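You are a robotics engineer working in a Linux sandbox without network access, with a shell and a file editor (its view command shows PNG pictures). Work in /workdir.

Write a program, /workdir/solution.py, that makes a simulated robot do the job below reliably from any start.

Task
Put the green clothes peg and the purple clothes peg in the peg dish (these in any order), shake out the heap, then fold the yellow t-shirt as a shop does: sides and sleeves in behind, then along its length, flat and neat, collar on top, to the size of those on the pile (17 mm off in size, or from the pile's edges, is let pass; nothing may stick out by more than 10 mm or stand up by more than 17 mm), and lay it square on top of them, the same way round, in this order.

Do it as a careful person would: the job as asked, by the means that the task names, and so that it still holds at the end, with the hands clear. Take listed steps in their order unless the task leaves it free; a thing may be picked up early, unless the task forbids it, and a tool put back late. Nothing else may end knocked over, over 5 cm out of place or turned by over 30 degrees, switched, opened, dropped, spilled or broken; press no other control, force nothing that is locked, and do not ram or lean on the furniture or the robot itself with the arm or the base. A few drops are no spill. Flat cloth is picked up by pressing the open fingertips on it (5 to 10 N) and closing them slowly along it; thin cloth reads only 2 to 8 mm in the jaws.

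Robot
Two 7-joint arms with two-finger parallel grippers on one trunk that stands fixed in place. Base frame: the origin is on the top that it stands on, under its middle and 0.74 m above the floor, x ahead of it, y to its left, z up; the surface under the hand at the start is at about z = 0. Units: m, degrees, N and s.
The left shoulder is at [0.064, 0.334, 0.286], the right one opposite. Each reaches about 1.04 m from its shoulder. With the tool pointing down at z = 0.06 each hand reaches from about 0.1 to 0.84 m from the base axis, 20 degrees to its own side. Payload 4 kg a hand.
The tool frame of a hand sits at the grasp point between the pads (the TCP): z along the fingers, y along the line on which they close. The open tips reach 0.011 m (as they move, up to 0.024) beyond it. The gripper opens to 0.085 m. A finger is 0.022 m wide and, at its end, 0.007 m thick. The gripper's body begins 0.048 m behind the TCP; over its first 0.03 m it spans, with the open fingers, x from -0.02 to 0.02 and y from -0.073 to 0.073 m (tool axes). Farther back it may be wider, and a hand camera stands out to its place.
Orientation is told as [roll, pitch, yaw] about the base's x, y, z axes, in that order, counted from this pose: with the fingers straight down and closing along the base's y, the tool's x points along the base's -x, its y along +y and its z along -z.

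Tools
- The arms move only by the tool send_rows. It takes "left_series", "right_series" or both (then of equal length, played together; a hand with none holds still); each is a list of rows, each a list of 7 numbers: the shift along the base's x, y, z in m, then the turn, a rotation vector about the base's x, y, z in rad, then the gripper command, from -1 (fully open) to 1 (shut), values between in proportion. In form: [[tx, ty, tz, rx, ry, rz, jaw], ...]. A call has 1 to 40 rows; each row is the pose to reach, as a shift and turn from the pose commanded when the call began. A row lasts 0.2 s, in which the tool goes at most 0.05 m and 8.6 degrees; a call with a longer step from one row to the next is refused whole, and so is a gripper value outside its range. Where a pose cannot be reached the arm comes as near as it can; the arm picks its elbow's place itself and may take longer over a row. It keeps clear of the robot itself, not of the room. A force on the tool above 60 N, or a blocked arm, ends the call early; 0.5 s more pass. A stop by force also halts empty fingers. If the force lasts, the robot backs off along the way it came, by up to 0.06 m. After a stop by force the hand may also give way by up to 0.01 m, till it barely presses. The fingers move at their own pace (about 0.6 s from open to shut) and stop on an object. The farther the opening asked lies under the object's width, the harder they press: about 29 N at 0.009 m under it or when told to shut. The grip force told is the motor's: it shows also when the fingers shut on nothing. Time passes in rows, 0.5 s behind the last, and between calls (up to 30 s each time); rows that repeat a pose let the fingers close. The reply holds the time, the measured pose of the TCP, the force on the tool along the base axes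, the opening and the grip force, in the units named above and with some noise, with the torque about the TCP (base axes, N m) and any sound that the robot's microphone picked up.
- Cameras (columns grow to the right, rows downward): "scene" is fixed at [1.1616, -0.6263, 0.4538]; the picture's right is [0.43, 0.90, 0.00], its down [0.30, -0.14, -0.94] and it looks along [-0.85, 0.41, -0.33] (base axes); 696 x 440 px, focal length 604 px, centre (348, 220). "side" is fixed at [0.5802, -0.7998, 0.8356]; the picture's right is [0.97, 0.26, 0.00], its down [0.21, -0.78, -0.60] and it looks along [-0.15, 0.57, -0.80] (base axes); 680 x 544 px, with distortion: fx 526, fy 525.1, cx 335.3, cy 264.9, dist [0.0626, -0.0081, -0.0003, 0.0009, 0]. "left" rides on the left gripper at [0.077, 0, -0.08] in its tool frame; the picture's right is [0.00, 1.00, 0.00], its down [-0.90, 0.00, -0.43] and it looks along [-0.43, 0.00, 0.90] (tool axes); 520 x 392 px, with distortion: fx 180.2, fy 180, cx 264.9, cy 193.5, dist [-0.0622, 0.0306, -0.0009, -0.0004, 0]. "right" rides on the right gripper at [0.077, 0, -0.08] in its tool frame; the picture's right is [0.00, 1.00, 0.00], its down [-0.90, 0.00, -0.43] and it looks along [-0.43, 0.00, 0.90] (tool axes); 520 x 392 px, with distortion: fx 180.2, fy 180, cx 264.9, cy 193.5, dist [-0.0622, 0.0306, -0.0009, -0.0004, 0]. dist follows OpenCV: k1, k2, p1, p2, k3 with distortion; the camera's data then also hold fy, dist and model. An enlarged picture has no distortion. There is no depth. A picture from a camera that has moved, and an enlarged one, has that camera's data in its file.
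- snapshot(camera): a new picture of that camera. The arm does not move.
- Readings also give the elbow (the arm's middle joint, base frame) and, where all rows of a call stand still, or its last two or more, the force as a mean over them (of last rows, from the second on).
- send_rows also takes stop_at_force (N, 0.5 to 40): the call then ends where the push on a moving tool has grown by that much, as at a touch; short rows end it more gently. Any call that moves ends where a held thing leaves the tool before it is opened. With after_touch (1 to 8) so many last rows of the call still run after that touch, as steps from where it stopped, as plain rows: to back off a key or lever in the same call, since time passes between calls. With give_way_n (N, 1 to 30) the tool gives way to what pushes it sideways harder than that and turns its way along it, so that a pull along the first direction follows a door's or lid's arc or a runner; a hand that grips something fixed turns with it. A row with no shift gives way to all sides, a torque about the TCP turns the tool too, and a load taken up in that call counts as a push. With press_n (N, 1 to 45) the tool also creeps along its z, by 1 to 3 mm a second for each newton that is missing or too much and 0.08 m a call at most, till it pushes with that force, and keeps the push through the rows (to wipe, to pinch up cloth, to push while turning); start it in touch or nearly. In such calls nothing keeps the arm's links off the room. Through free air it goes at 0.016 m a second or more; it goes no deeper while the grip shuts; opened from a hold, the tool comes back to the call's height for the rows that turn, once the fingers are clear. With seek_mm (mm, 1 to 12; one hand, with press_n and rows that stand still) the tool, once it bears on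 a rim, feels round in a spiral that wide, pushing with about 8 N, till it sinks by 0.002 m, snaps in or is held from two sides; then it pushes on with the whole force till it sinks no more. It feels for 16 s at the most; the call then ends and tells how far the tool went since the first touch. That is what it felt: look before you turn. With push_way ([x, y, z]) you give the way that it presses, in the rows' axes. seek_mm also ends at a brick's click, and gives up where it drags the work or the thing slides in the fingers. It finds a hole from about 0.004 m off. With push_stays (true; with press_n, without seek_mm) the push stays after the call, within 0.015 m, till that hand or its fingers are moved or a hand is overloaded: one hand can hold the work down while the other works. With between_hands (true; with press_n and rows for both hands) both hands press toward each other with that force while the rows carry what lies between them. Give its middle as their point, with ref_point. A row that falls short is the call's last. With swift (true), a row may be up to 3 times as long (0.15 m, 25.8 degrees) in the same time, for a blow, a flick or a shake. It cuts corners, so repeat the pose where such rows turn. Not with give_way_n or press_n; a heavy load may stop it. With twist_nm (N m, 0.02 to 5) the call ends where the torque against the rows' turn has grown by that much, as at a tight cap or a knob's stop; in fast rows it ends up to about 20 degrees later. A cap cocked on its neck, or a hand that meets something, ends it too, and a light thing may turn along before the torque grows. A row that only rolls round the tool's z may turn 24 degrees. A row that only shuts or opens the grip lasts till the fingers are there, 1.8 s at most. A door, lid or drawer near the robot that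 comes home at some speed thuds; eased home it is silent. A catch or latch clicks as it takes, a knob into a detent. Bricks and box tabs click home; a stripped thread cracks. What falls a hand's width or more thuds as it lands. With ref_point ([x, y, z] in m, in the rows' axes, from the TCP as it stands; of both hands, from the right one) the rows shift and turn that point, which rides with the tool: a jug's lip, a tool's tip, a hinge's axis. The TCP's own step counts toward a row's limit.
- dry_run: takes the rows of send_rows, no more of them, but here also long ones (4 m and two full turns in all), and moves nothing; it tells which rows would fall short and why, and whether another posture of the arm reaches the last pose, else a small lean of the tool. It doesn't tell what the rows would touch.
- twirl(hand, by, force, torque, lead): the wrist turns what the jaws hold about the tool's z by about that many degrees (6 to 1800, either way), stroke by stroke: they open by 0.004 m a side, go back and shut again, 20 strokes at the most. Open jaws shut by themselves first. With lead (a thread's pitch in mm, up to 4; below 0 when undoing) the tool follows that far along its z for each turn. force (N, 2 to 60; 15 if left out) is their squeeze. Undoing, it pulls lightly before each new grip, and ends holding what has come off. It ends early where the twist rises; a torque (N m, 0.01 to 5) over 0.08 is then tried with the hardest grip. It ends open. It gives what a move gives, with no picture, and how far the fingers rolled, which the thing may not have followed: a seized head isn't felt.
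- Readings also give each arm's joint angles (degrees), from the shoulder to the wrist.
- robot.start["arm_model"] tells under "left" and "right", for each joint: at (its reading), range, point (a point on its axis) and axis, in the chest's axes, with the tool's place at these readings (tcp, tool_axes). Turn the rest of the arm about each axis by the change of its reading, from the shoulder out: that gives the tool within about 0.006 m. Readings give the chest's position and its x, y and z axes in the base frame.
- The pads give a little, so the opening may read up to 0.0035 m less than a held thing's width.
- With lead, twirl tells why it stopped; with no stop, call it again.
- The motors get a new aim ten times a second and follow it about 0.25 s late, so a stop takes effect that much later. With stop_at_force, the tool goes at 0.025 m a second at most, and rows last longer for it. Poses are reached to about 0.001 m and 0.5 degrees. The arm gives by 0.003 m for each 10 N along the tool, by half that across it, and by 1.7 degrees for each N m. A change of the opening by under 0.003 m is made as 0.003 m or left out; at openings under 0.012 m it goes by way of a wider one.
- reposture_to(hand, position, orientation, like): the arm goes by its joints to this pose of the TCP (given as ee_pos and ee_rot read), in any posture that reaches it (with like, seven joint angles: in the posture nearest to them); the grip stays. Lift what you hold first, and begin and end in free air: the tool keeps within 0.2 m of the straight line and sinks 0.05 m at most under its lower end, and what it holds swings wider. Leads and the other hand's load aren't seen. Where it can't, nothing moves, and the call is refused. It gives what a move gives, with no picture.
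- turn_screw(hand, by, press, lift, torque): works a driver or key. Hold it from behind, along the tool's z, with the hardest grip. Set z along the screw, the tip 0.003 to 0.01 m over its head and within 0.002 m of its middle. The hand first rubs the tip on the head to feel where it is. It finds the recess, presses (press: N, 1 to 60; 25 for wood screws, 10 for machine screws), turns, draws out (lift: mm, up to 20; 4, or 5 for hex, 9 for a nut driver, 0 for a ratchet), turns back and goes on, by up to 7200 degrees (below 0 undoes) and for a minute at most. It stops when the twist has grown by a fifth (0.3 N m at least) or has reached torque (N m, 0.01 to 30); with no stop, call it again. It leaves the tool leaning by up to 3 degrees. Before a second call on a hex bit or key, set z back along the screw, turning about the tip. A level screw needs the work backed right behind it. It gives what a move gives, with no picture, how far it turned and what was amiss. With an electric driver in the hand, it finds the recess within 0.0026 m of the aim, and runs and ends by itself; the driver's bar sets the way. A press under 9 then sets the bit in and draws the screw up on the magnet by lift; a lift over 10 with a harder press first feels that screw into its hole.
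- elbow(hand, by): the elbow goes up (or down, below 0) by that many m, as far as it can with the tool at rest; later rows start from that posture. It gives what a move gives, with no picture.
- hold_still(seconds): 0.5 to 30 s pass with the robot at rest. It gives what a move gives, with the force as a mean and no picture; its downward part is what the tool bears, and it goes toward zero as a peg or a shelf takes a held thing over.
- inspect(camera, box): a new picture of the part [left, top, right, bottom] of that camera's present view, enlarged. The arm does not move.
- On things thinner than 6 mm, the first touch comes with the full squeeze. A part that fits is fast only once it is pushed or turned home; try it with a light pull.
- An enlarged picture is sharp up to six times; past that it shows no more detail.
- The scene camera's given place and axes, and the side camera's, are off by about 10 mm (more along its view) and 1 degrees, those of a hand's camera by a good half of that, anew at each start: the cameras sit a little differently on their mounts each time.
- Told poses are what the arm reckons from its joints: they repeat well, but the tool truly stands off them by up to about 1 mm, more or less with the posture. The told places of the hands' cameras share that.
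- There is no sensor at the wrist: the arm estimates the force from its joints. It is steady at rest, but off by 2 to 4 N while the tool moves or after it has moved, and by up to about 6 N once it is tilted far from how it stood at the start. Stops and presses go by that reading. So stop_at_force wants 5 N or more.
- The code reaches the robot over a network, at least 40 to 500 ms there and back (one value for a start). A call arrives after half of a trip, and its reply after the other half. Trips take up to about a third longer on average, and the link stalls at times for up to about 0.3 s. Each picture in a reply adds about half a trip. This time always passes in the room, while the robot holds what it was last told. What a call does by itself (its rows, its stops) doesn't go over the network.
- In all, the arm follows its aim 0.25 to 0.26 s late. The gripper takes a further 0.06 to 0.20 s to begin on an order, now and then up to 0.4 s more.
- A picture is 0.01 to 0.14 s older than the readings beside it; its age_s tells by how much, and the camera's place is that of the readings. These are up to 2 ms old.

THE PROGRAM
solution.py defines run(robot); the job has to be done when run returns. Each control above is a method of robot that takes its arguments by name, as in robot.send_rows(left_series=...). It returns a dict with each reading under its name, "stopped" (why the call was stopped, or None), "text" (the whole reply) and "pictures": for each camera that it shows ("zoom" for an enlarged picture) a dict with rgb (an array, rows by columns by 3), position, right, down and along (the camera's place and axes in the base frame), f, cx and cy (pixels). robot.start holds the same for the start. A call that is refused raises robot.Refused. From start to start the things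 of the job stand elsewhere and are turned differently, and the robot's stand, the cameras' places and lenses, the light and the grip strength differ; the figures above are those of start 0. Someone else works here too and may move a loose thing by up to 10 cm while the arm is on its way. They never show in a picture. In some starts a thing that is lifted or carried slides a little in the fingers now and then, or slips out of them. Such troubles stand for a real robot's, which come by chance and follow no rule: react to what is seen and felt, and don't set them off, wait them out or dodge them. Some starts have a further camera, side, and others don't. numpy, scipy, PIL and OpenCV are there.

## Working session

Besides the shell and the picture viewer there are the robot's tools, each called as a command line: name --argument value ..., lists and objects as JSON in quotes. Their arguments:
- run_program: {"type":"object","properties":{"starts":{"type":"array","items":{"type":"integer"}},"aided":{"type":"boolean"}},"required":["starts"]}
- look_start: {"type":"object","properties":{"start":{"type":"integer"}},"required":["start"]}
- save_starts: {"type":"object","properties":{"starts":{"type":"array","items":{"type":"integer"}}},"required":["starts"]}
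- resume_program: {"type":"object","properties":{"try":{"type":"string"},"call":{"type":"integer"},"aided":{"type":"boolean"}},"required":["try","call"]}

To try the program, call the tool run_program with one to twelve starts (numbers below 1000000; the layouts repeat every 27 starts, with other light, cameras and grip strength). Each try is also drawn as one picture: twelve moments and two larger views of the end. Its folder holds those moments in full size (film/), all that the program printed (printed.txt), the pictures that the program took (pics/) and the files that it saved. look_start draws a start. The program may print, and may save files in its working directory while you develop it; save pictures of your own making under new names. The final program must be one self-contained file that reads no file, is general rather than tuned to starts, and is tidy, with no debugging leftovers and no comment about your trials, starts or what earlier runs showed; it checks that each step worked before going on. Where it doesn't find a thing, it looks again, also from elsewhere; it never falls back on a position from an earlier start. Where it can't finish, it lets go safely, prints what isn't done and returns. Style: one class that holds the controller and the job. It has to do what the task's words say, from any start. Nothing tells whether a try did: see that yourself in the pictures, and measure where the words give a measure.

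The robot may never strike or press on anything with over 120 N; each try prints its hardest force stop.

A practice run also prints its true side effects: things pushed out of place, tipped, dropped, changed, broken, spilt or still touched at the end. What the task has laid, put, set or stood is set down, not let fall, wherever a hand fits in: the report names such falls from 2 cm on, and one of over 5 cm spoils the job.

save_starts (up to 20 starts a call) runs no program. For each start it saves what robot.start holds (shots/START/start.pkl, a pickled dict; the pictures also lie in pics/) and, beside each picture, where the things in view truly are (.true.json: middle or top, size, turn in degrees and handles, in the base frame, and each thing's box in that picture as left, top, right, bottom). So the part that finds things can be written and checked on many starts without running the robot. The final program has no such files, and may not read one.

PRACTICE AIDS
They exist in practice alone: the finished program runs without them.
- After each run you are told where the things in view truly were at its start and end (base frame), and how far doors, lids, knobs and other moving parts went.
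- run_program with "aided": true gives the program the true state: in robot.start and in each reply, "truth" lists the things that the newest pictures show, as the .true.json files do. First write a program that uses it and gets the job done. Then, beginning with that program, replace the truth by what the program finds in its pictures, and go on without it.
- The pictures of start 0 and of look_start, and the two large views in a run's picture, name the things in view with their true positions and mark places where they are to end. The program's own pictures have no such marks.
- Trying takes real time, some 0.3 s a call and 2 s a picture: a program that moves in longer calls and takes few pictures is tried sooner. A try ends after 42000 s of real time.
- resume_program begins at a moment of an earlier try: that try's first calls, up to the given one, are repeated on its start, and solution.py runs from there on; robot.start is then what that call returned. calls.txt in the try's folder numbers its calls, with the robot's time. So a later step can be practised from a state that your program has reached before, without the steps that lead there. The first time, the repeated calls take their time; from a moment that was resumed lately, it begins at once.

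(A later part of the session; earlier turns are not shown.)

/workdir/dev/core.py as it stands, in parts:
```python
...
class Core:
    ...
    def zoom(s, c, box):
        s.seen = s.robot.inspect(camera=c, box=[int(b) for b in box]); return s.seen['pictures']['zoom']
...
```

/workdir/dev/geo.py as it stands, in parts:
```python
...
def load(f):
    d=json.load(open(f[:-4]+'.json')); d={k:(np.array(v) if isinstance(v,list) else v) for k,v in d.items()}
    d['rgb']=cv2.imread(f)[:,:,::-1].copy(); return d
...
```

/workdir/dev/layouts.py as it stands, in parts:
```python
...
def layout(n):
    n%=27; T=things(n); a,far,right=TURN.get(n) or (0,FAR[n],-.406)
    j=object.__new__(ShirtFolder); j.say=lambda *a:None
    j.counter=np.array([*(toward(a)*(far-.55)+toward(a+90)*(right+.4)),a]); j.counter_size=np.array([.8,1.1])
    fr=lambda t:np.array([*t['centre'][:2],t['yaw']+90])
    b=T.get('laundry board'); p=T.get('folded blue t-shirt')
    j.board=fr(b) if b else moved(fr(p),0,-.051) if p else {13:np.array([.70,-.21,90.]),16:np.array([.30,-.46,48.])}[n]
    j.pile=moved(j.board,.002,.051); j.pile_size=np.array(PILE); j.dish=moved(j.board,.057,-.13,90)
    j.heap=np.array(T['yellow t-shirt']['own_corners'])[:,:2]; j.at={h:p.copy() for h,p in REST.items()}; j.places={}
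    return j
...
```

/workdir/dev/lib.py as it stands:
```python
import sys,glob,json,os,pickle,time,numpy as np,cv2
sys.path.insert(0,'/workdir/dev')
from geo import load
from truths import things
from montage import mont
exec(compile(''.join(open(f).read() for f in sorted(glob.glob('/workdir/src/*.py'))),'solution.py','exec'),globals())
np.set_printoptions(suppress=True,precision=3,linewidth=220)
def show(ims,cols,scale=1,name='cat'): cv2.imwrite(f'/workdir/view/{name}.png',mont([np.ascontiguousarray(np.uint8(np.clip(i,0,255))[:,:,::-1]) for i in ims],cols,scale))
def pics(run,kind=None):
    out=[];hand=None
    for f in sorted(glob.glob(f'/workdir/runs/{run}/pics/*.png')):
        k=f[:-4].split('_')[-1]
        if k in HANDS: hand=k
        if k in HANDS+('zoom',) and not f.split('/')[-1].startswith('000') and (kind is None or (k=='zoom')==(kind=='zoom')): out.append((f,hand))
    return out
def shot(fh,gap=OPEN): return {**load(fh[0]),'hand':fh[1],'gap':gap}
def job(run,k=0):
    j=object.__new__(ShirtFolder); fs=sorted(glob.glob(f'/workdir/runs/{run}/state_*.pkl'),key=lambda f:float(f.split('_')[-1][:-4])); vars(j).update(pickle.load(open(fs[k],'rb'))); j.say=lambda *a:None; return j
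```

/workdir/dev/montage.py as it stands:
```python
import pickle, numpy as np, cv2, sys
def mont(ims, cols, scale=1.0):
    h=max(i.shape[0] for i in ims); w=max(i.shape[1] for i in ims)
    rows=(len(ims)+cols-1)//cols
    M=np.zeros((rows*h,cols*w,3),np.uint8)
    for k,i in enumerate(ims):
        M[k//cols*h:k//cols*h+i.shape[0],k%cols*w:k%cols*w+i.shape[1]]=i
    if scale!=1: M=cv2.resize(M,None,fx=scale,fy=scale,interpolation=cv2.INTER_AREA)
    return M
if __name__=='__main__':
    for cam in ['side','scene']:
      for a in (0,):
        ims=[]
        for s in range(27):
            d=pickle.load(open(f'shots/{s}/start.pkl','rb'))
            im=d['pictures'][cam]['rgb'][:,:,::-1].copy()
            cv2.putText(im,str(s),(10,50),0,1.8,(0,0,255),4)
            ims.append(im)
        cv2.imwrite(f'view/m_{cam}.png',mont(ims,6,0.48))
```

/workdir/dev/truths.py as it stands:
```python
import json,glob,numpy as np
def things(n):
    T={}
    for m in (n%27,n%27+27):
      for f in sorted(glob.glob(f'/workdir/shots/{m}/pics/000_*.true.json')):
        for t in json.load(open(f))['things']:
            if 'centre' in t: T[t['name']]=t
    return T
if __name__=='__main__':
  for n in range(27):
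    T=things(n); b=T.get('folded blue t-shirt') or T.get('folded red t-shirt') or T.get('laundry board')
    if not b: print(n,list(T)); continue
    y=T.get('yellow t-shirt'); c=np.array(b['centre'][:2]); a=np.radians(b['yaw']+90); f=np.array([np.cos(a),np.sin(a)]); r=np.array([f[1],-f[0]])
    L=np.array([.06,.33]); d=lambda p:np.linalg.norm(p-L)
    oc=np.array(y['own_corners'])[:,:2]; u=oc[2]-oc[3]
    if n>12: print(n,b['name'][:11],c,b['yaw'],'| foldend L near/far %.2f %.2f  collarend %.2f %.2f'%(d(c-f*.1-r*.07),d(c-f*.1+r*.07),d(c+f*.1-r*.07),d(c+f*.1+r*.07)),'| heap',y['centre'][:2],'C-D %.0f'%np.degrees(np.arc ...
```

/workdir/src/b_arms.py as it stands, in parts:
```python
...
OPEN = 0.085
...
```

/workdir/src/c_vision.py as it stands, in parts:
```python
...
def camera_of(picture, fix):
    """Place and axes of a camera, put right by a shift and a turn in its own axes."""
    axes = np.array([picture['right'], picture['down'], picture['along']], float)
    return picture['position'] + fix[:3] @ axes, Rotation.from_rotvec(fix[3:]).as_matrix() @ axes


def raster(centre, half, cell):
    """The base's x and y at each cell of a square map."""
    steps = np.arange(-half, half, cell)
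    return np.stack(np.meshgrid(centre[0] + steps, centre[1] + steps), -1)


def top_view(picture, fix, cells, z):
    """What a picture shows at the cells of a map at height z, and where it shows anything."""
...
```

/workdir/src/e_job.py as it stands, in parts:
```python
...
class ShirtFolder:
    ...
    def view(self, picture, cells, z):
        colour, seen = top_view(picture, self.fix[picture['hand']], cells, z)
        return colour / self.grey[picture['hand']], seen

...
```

View /workdir/runs/006_start91/film.png

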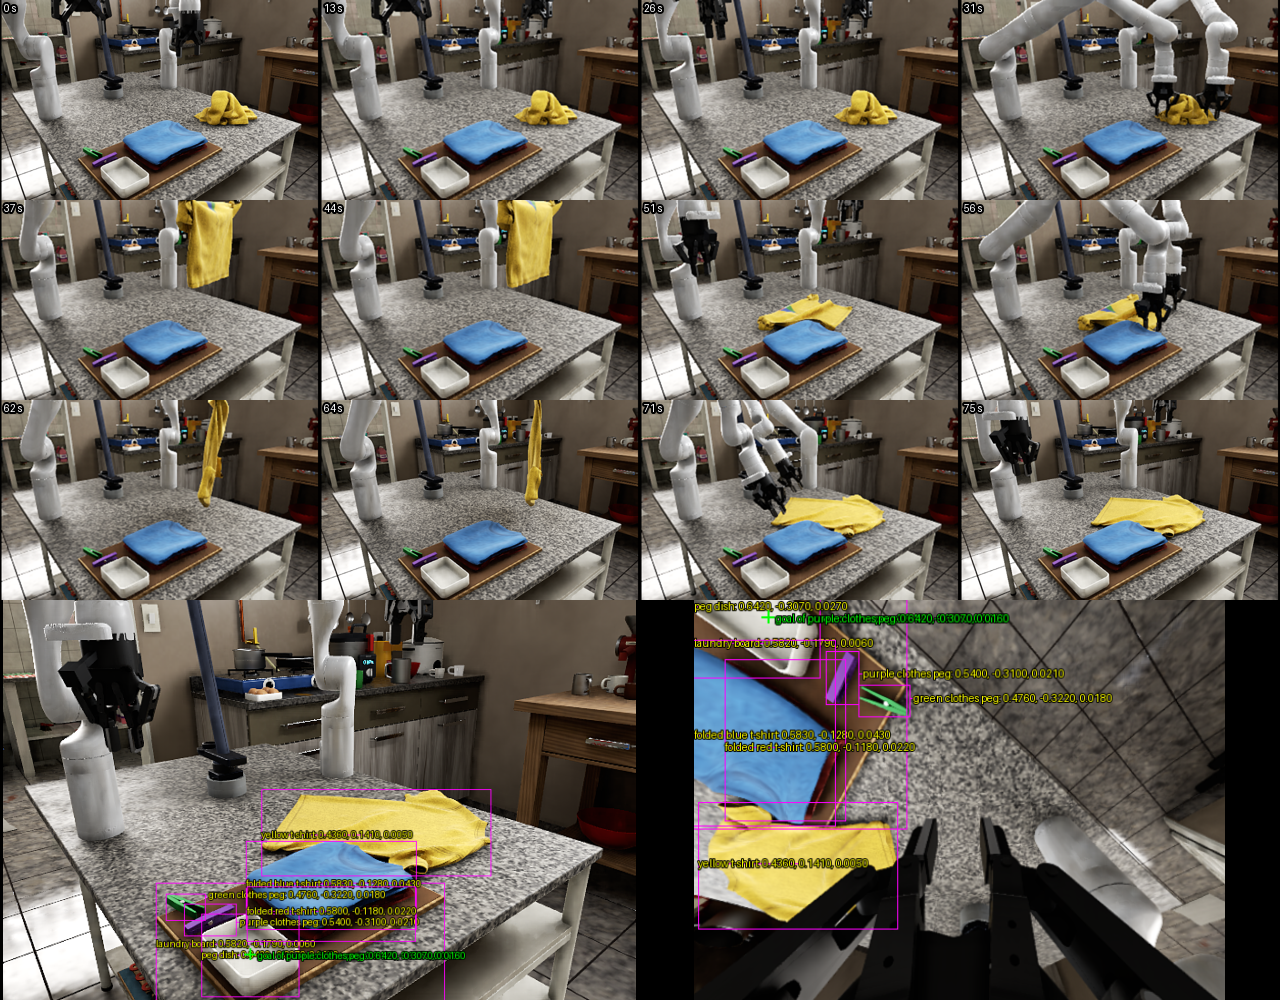

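```bash
cd /workdir; cat > /tmp/v1.py <<'E'
import sys; sys.path.insert(0,'/workdir/dev')
from lib import *
ims=[]
for r in ['011_start0','011_start4','011_start7','011_start20']:
    j=job(r); p=pics(r,'zoom')[-1]; s=shot(p); T=things(int(r.split('start')[1])%27)['yellow t-shirt']
    cells=raster(j.places['yellow'],0.2,0.001); c,seen=j.view(s,cells,0.008); im=np.ascontiguousarray(np.uint8(np.clip(c*110,0,255)))
    for k,q in zip('ABCD',T['own_corners']):
        u=np.int32((np.array(q[:2])-cells[0,0])*1000); cv2.circle(im,u,3,(255,0,0),-1); cv2.putText(im,k,u,0,.5,(255,0,255),1)
    ims.append(im[::-1]); print(r,s['position'],j.places['yellow'],np.array(T['own_corners']))
for n in (10,37,64,91,118,145):
    f=sorted(glob.glob(f'runs/006_start{n}/pics/*zoom.png')); s={**load(f[0]),'gap':OPEN}
    cells=raster((.44,.1),0.3,0.0015); c,seen=top_view(s,np.zeros(6),cells,0.008); ims.append(c[::-1])
    s={**load(f[1]),'gap':OPEN}
    c,seen=top_view(s,np.zeros(6),raster((.44,.15),0.3,0.0015),0.008); ims.append(c[::-1])
show(ims,4,0.95)
E
python3 /tmp/v1.py
```

```text
011_start0 [ 0.372 -0.615  0.293] [ 0.7   -0.106] [[ 0.66  -0.165  0.001]
 [ 0.702 -0.106  0.001]
 [ 0.816 -0.132  0.001]
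 [ 0.615 -0.093  0.001]]
011_start4 [0.408 0.497 0.602] [0.224 0.61 ] [[0.256 0.563 0.001]
 [0.213 0.622 0.001]
 [0.274 0.721 0.001]
 [0.174 0.543 0.001]]
011_start7 [ 0.457 -0.324  0.603] [0.31  0.257] [[0.296 0.174 0.001]
 [0.298 0.247 0.001]
 [0.407 0.288 0.001]
 [0.218 0.209 0.001]]
011_start20 [ 0.215 -0.705  0.293] [ 0.536 -0.292] [[ 0.49  -0.346  0.001]
 [ 0.537 -0.29   0.001]
 [ 0.648 -0.327  0.001]
 [ 0.452 -0.269  0.001]]
```

View /workdir/view/cat.png

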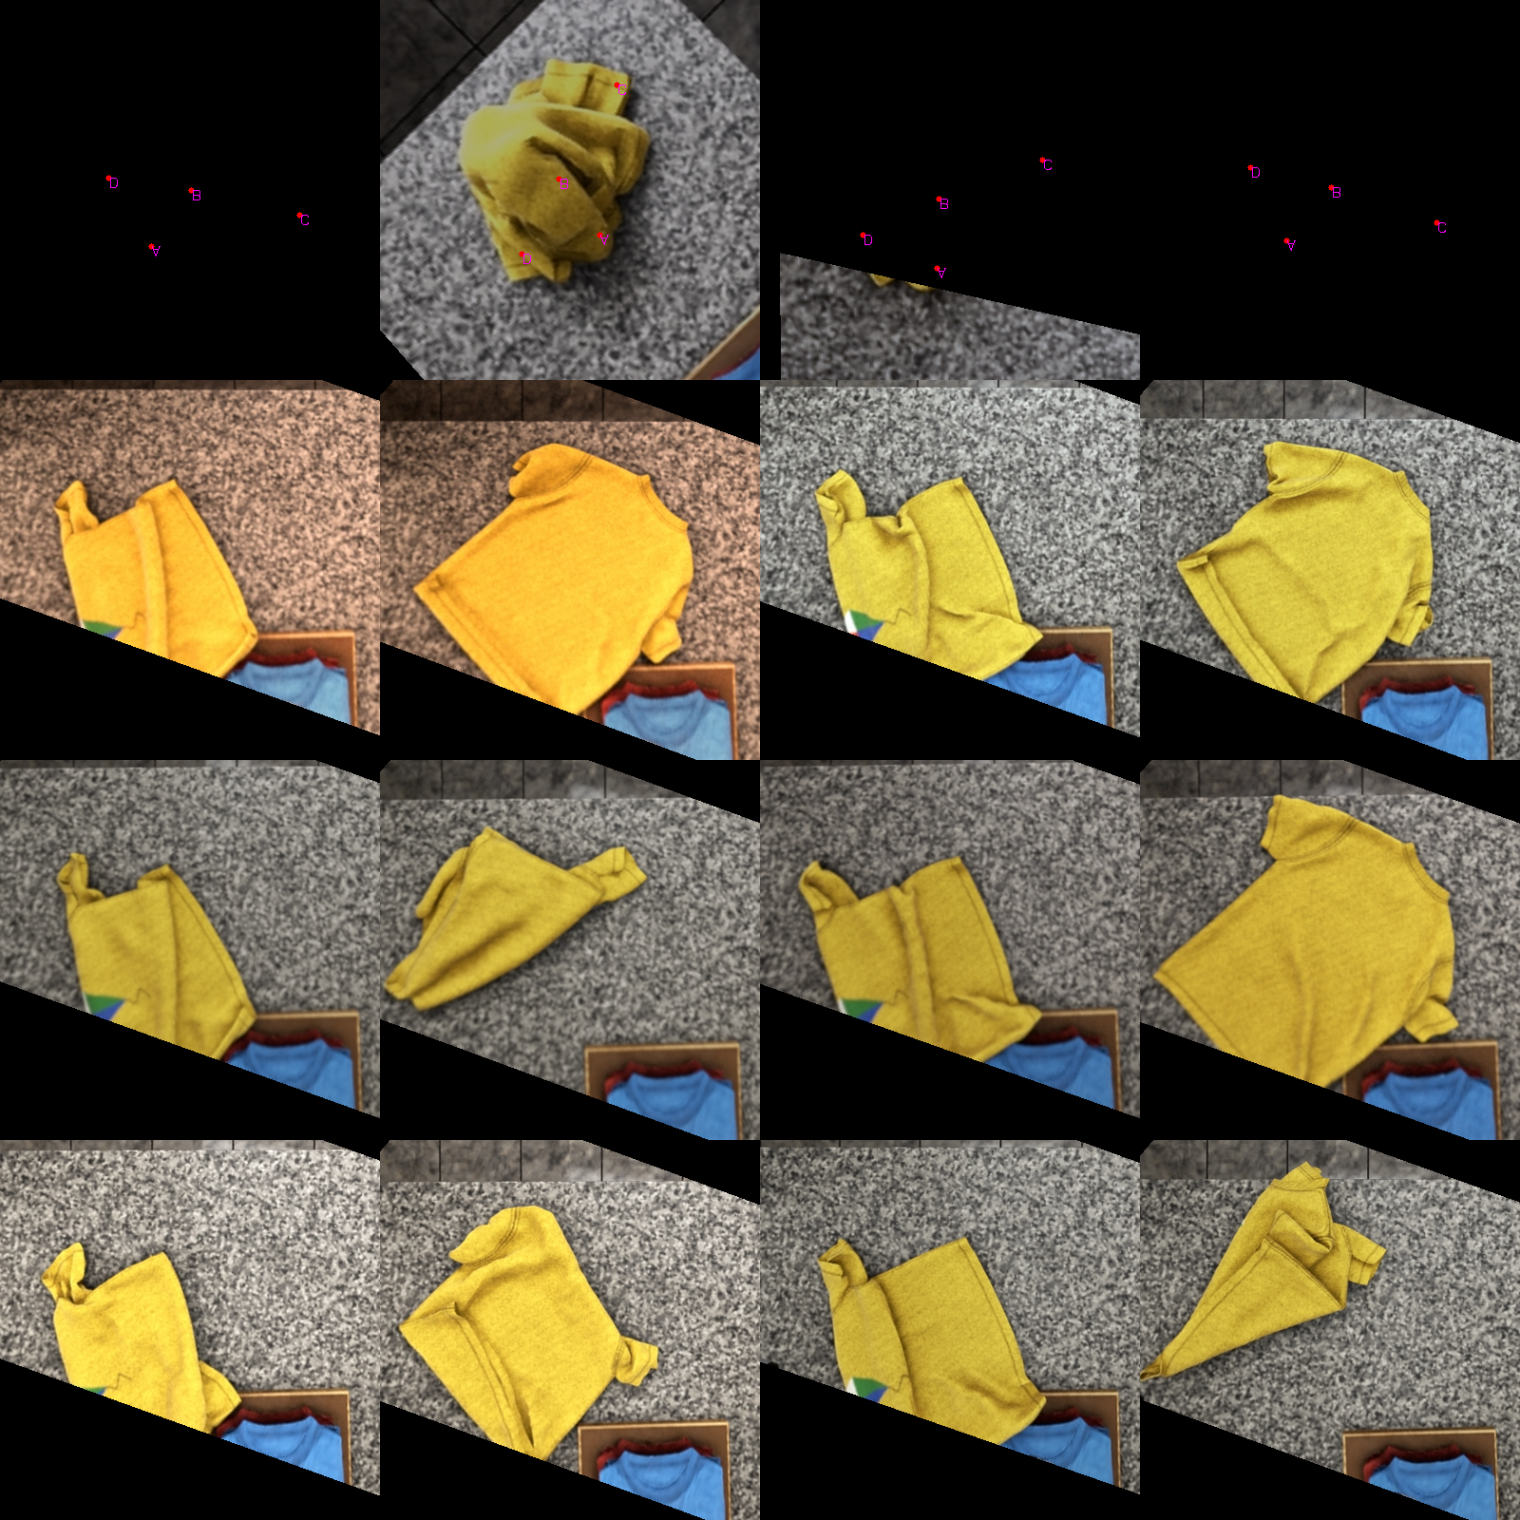

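```bash
cd /workdir; cut -c1-230 runs/010_start91/log.txt | grep -v ' go ' | head -70; python3 - <<'E'
import sys; sys.path.insert(0,'/workdir/dev')
from lib import *
fs=[f'runs/010_start91/pics/{n:03d}_zoom.png' for n in (44,55,57,59,64,65,75,76,77,83,90,91,92,101,104,105)]
show([cv2.resize(load(f)['rgb'],(380,300)) for f in fs],4,1)
E
```

```text
[1s t=74.7] plan 0.02 [{'left': [0.369, 0.366, 0.0, 0.0, 0.0, 219.8, 0.0], 'right': [0.185, 0.106, 0.0, 0.0, 0.0, 219.8, 0.0]}, {'left': [0.396, 0.333, 0.078, 0.0, 0.0, 219.8, 0.0], 'right': [0.193, 0.095, 0.027, 0.0, 0.0, 219.8, 
[57s t=80.5] down l [0.3594, 0.3766, 0.0268] F[0.2, -1.5, 7.8] g0.0283/0.2 r [0.1753, 0.1172, 0.0257] F[0.8, 1.6, 4.8] g0.0297/0.2  
[167s t=82.2] pinch l [0.3688, 0.366, 0.0277] F[-1.2, -0.4, 6.8] g0.0032/5.9 r [0.1839, 0.1066, 0.0263] F[-0.2, 1.6, 5.1] g0.0023/7.5  
[376s t=85.7] fold l [0.5303, 0.1703, 0.0317] F[0.3, 1.1, 0.3] g0.0032/6.6 r [0.2413, 0.0382, 0.0304] F[1.9, -0.5, 1.7] g0.0023/8.1  
[439s t=86.8] open l [0.5305, 0.1704, 0.0315] F[0.3, 1.4, 2.8] g0.0221/0.1 r [0.2409, 0.039, 0.0311] F[1.6, 0.1, 3.4] g0.0223/0.0  
[491s t=88.8] up l [0.5378, 0.162, 0.1292] F[-1.0, 1.9, 1.7] g0.0221/0.1 r [0.2482, 0.0296, 0.1302] F[1.1, 0.1, -0.2] g0.0223/0.1  
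[511s t=92.2] T {'centre': [0.45, 0.122, 0.007], 'corners': [[0.363, -0.119, 0.015], [0.633, 0.035, 0.013], [0.529, 0.322, 0.013], [0.201, 0.069, 0.015]], 'top_z': 0.037, 'own_corners': [[0.363, -0.119, 0.015], [0.239, 0.031, 0.01
[552s t=97.1] press l [0.511, 0.3094, 0.0292] F[1.9, -2.7, 5.1] g0.0/24.9  
[587s t=98.1] up l [0.5104, 0.3086, 0.1175] F[1.8, -0.6, -0.9] g0.0/24.9  
[591s t=98.1] T {'centre': [0.45, 0.122, 0.006], 'corners': [[0.363, -0.119, 0.015], [0.633, 0.035, 0.013], [0.518, 0.327, 0.004], [0.201, 0.069, 0.015]], 'top_z': 0.03, 'own_corners': [[0.363, -0.119, 0.015], [0.239, 0.031, 0.013
[592s t=98.1] plan 0.02 [{'left': [0.612, 0.048, 0.0, 0.0, 0.0, 219.8, 0.0], 'right': [0.354, -0.098, 0.0, 0.0, 0.0, 219.8, 0.0]}, {'left': [0.59, 0.073, 0.062, 0.0, 0.0, 219.8, 0.0], 'right': [0.345, -0.087, 0.029, 0.0, 0.0, 219.
[640s t=102.9] down l [0.6217, 0.0351, 0.0275] F[1.7, 0.7, 4.6] g0.0265/0.8 r [0.3632, -0.1075, 0.0256] F[0.6, 0.4, 8.6] g0.026/0.5  
[701s t=104.5] pinch l [0.6148, 0.0441, 0.0283] F[3.7, -1.3, 5.4] g0.0037/10.0 r [0.3554, -0.0988, 0.0263] F[2.2, 0.5, 4.3] g0.0028/34.2  
[779s t=108.2] fold l [0.4841, 0.1999, 0.0319] F[1.6, -5.8, 1.7] g0.0032/7.9 r [0.2934, -0.0245, 0.0308] F[1.6, 0.3, 2.1] g0.0028/34.6  
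[800s t=109.2] open l [0.4843, 0.1998, 0.0323] F[-0.2, -3.7, 2.2] g0.0221/0.1 r [0.2938, -0.0252, 0.0307] F[0.1, 0.4, 3.8] g0.0221/0.1  
[824s t=110.5] up l [0.4765, 0.2091, 0.1308] F[0.7, -3.9, -1.1] g0.0221/0.2 r [0.2863, -0.0162, 0.1302] F[1.0, 1.5, 0.3] g0.0221/0.1  
[836s t=113.2] T {'centre': [0.433, 0.141, 0.008], 'corners': [[0.322, -0.076, 0.002], [0.625, 0.229, 0.002], [0.516, 0.33, 0.004], [0.2, 0.071, 0.013]], 'top_z': 0.04, 'own_corners': [[0.288, -0.026, 0.016], [0.238, 0.033, 0.015]
[837s t=113.2] plan 0.5 [{'left': [0.23, 0.061, 0.0, 0.0, 0.0, 129.8, 0.0], 'right': [0.317, -0.043, 0.0, -11.522, 13.829, 129.8, 0.0]}, {'left': [0.256, 0.083, 0.091, 0.0, 0.0, 129.8, 0.0], 'right': [0.343, -0.022, 0.091, -11.522
[863s t=119.9] down l [0.2173, 0.0488, 0.0269] F[-1.2, -0.4, 7.6] g0.032/0.6 r [0.308, -0.0587, 0.0287] F[0.5, 1.3, 8.6] g0.032/0.6  
[901s t=121.7] pinch l [0.229, 0.0586, 0.0281] F[-0.3, -5.1, 4.4] g0.0016/35.3 r [0.3203, -0.0497, 0.0294] F[-0.4, 0.2, 7.3] g0.0016/34.8  
[952s t=124.2] fold l [0.3257, 0.1403, 0.1726] F[-0.3, -2.6, -0.6] g0.0016/34.6 r [0.4165, 0.0305, 0.1707] F[0.6, -0.3, 1.2] g0.0016/34.5  
[1010s t=127.2] fold l [0.5255, 0.3058, 0.0533] F[-1.3, -2.3, 0.6] g0.0016/35.5 r [0.607, 0.1925, 0.0533] F[0.4, 0.7, 1.1] g0.0016/34.8  
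[1038s t=128.4] open l [0.5249, 0.3059, 0.0531] F[0.2, -2.3, 1.5] g0.0216/0.0 r [0.6072, 0.1919, 0.0525] F[0.8, 0.9, 1.0] g0.0216/0.1  
[1067s t=130.3] up l [0.5343, 0.3129, 0.153] F[1.2, -2.5, -1.6] g0.0216/0.1 r [0.6146, 0.1989, 0.1518] F[1.0, 0.7, -0.5] g0.0216/0.1  
[1090s t=135.3] T {'centre': [0.499, 0.193, 0.014], 'corners': [[0.487, 0.066, 0.024], [0.629, 0.206, 0.032], [0.513, 0.33, 0.004], [0.368, 0.201, 0.026]], 'top_z': 0.046, 'own_corners': [[0.605, 0.225, 0.014], [0.544, 0.292, 0.00
[1090s t=135.3] fold 0.20837962894567633 -0.009792619325254371
[1091s t=135.3] plan 1.53 [{'left': [0.402, 0.208, 0.0, 3.841, -4.61, 309.8, 0.0], 'right': [0.489, 0.104, 0.0, -7.681, 9.219, 309.8, 0.0]}, {'left': [0.434, 0.235, 0.13, 3.841, -4.61, 309.8, 0.0], 'right': [0.521, 0.13, 0.13, -7.
[1123s t=142.9] down 0.014 l [0.3808, 0.1923, 0.0345] F[-0.4, -1.0, -1.5] g0.0504/0.4 r [0.4712, 0.084, 0.0355] F[0.6, 0.4, 2.6] g0.0499/0.5  
[1144s t=143.7] down 0.01 l [0.3807, 0.1923, 0.0313] F[0.9, -2.0, -0.6] g0.0504/0.3 r [0.4725, 0.0838, 0.032] F[0.3, 0.8, 4.5] g0.0499/0.1  
[1167s t=144.5] down 0.007 l [0.3809, 0.1922, 0.03] F[0.2, -2.1, 3.4] g0.0504/0.8 r [0.4728, 0.0843, 0.0305] F[0.6, 0.4, 5.8] g0.0499/0.6  
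[1192s t=145.4] down 0.004 l [0.3816, 0.1926, 0.0284] F[0.9, -0.5, 6.0] g0.0508/1.7 r [0.4737, 0.0844, 0.0295] F[0.6, 1.0, 8.1] g0.0504/2.1  
[1219s t=146.2] down 0.002 l [0.3826, 0.1927, 0.0275] F[0.5, -0.9, 8.2] g0.0513/2.6 r [0.4738, 0.0852, 0.0287] F[1.3, 1.1, 9.0] g0.0508/1.7  
[1280s t=147.8] pinch l [0.3998, 0.2069, 0.0324] F[-3.7, -4.6, 11.7] g0.008/30.0 r [0.4925, 0.0993, 0.0328] F[-2.3, -2.1, 8.6] g0.0044/34.7  
[1379s t=150.5] lift l [0.496, 0.289, 0.2744] F[0.6, -3.1, 1.0] g0.0071/26.8 r [0.5778, 0.1749, 0.2719] F[0.4, 1.0, 0.5] g0.0044/35.0  
[1471s t=154.0] turn l [0.5487, 0.2043, 0.3042] F[-0.3, -2.4, -0.7] g0.0069/25.8 r [0.4895, 0.0737, 0.3031] F[1.1, 0.7, 0.1] g0.0039/35.4  
[1557s t=156.6] turn l [0.6472, 0.0405, 0.3006] F[0.8, -3.1, -0.5] g0.0069/25.7 r [0.5069, 0.0266, 0.3033] F[0.6, 1.6, -0.3] g0.0037/34.8  
[1570s t=156.6] T {'centre': [0.569, 0.023, 0.195], 'corners': [[0.471, -0.031, 0.114], [0.667, -0.026, 0.119], [0.67, 0.04, 0.289], [0.46, 0.052, 0.098]], 'top_z': 0.3, 'own_corners': [[0.475, 0.009, 0.104], [0.648, 0.009, 0.106]
[1674s t=160.2] lay l [0.651, -0.2095, 0.0924] F[1.1, -2.0, 1.2] g0.0069/26.1 r [0.513, -0.2291, 0.0916] F[1.2, 2.4, 4.5] g0.0037/34.2  
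[1730s t=161.8] open l [0.6515, -0.2106, 0.0892] F[-1.0, -2.9, 4.0] g0.0352/0.0 r [0.5136, -0.2287, 0.0888] F[0.0, 1.3, 2.3] g0.0347/0.0  
[1760s t=163.4] up l [0.6518, -0.221, 0.1889] F[1.1, -4.1, 0.5] g0.0347/0.1 r [0.5142, -0.2393, 0.1883] F[-0.1, 0.3, 0.0] g0.0347/0.0  
[1771s t=165.9] T {'centre': [0.578, -0.154, 0.065], 'corners': [[0.49, -0.239, 0.066], [0.682, -0.24, 0.06], [0.679, -0.039, 0.055], [0.475, -0.046, 0.044]], 'top_z': 0.095, 'own_corners': [[0.468, -0.103, 0.016], [0.664, -0.097,
```

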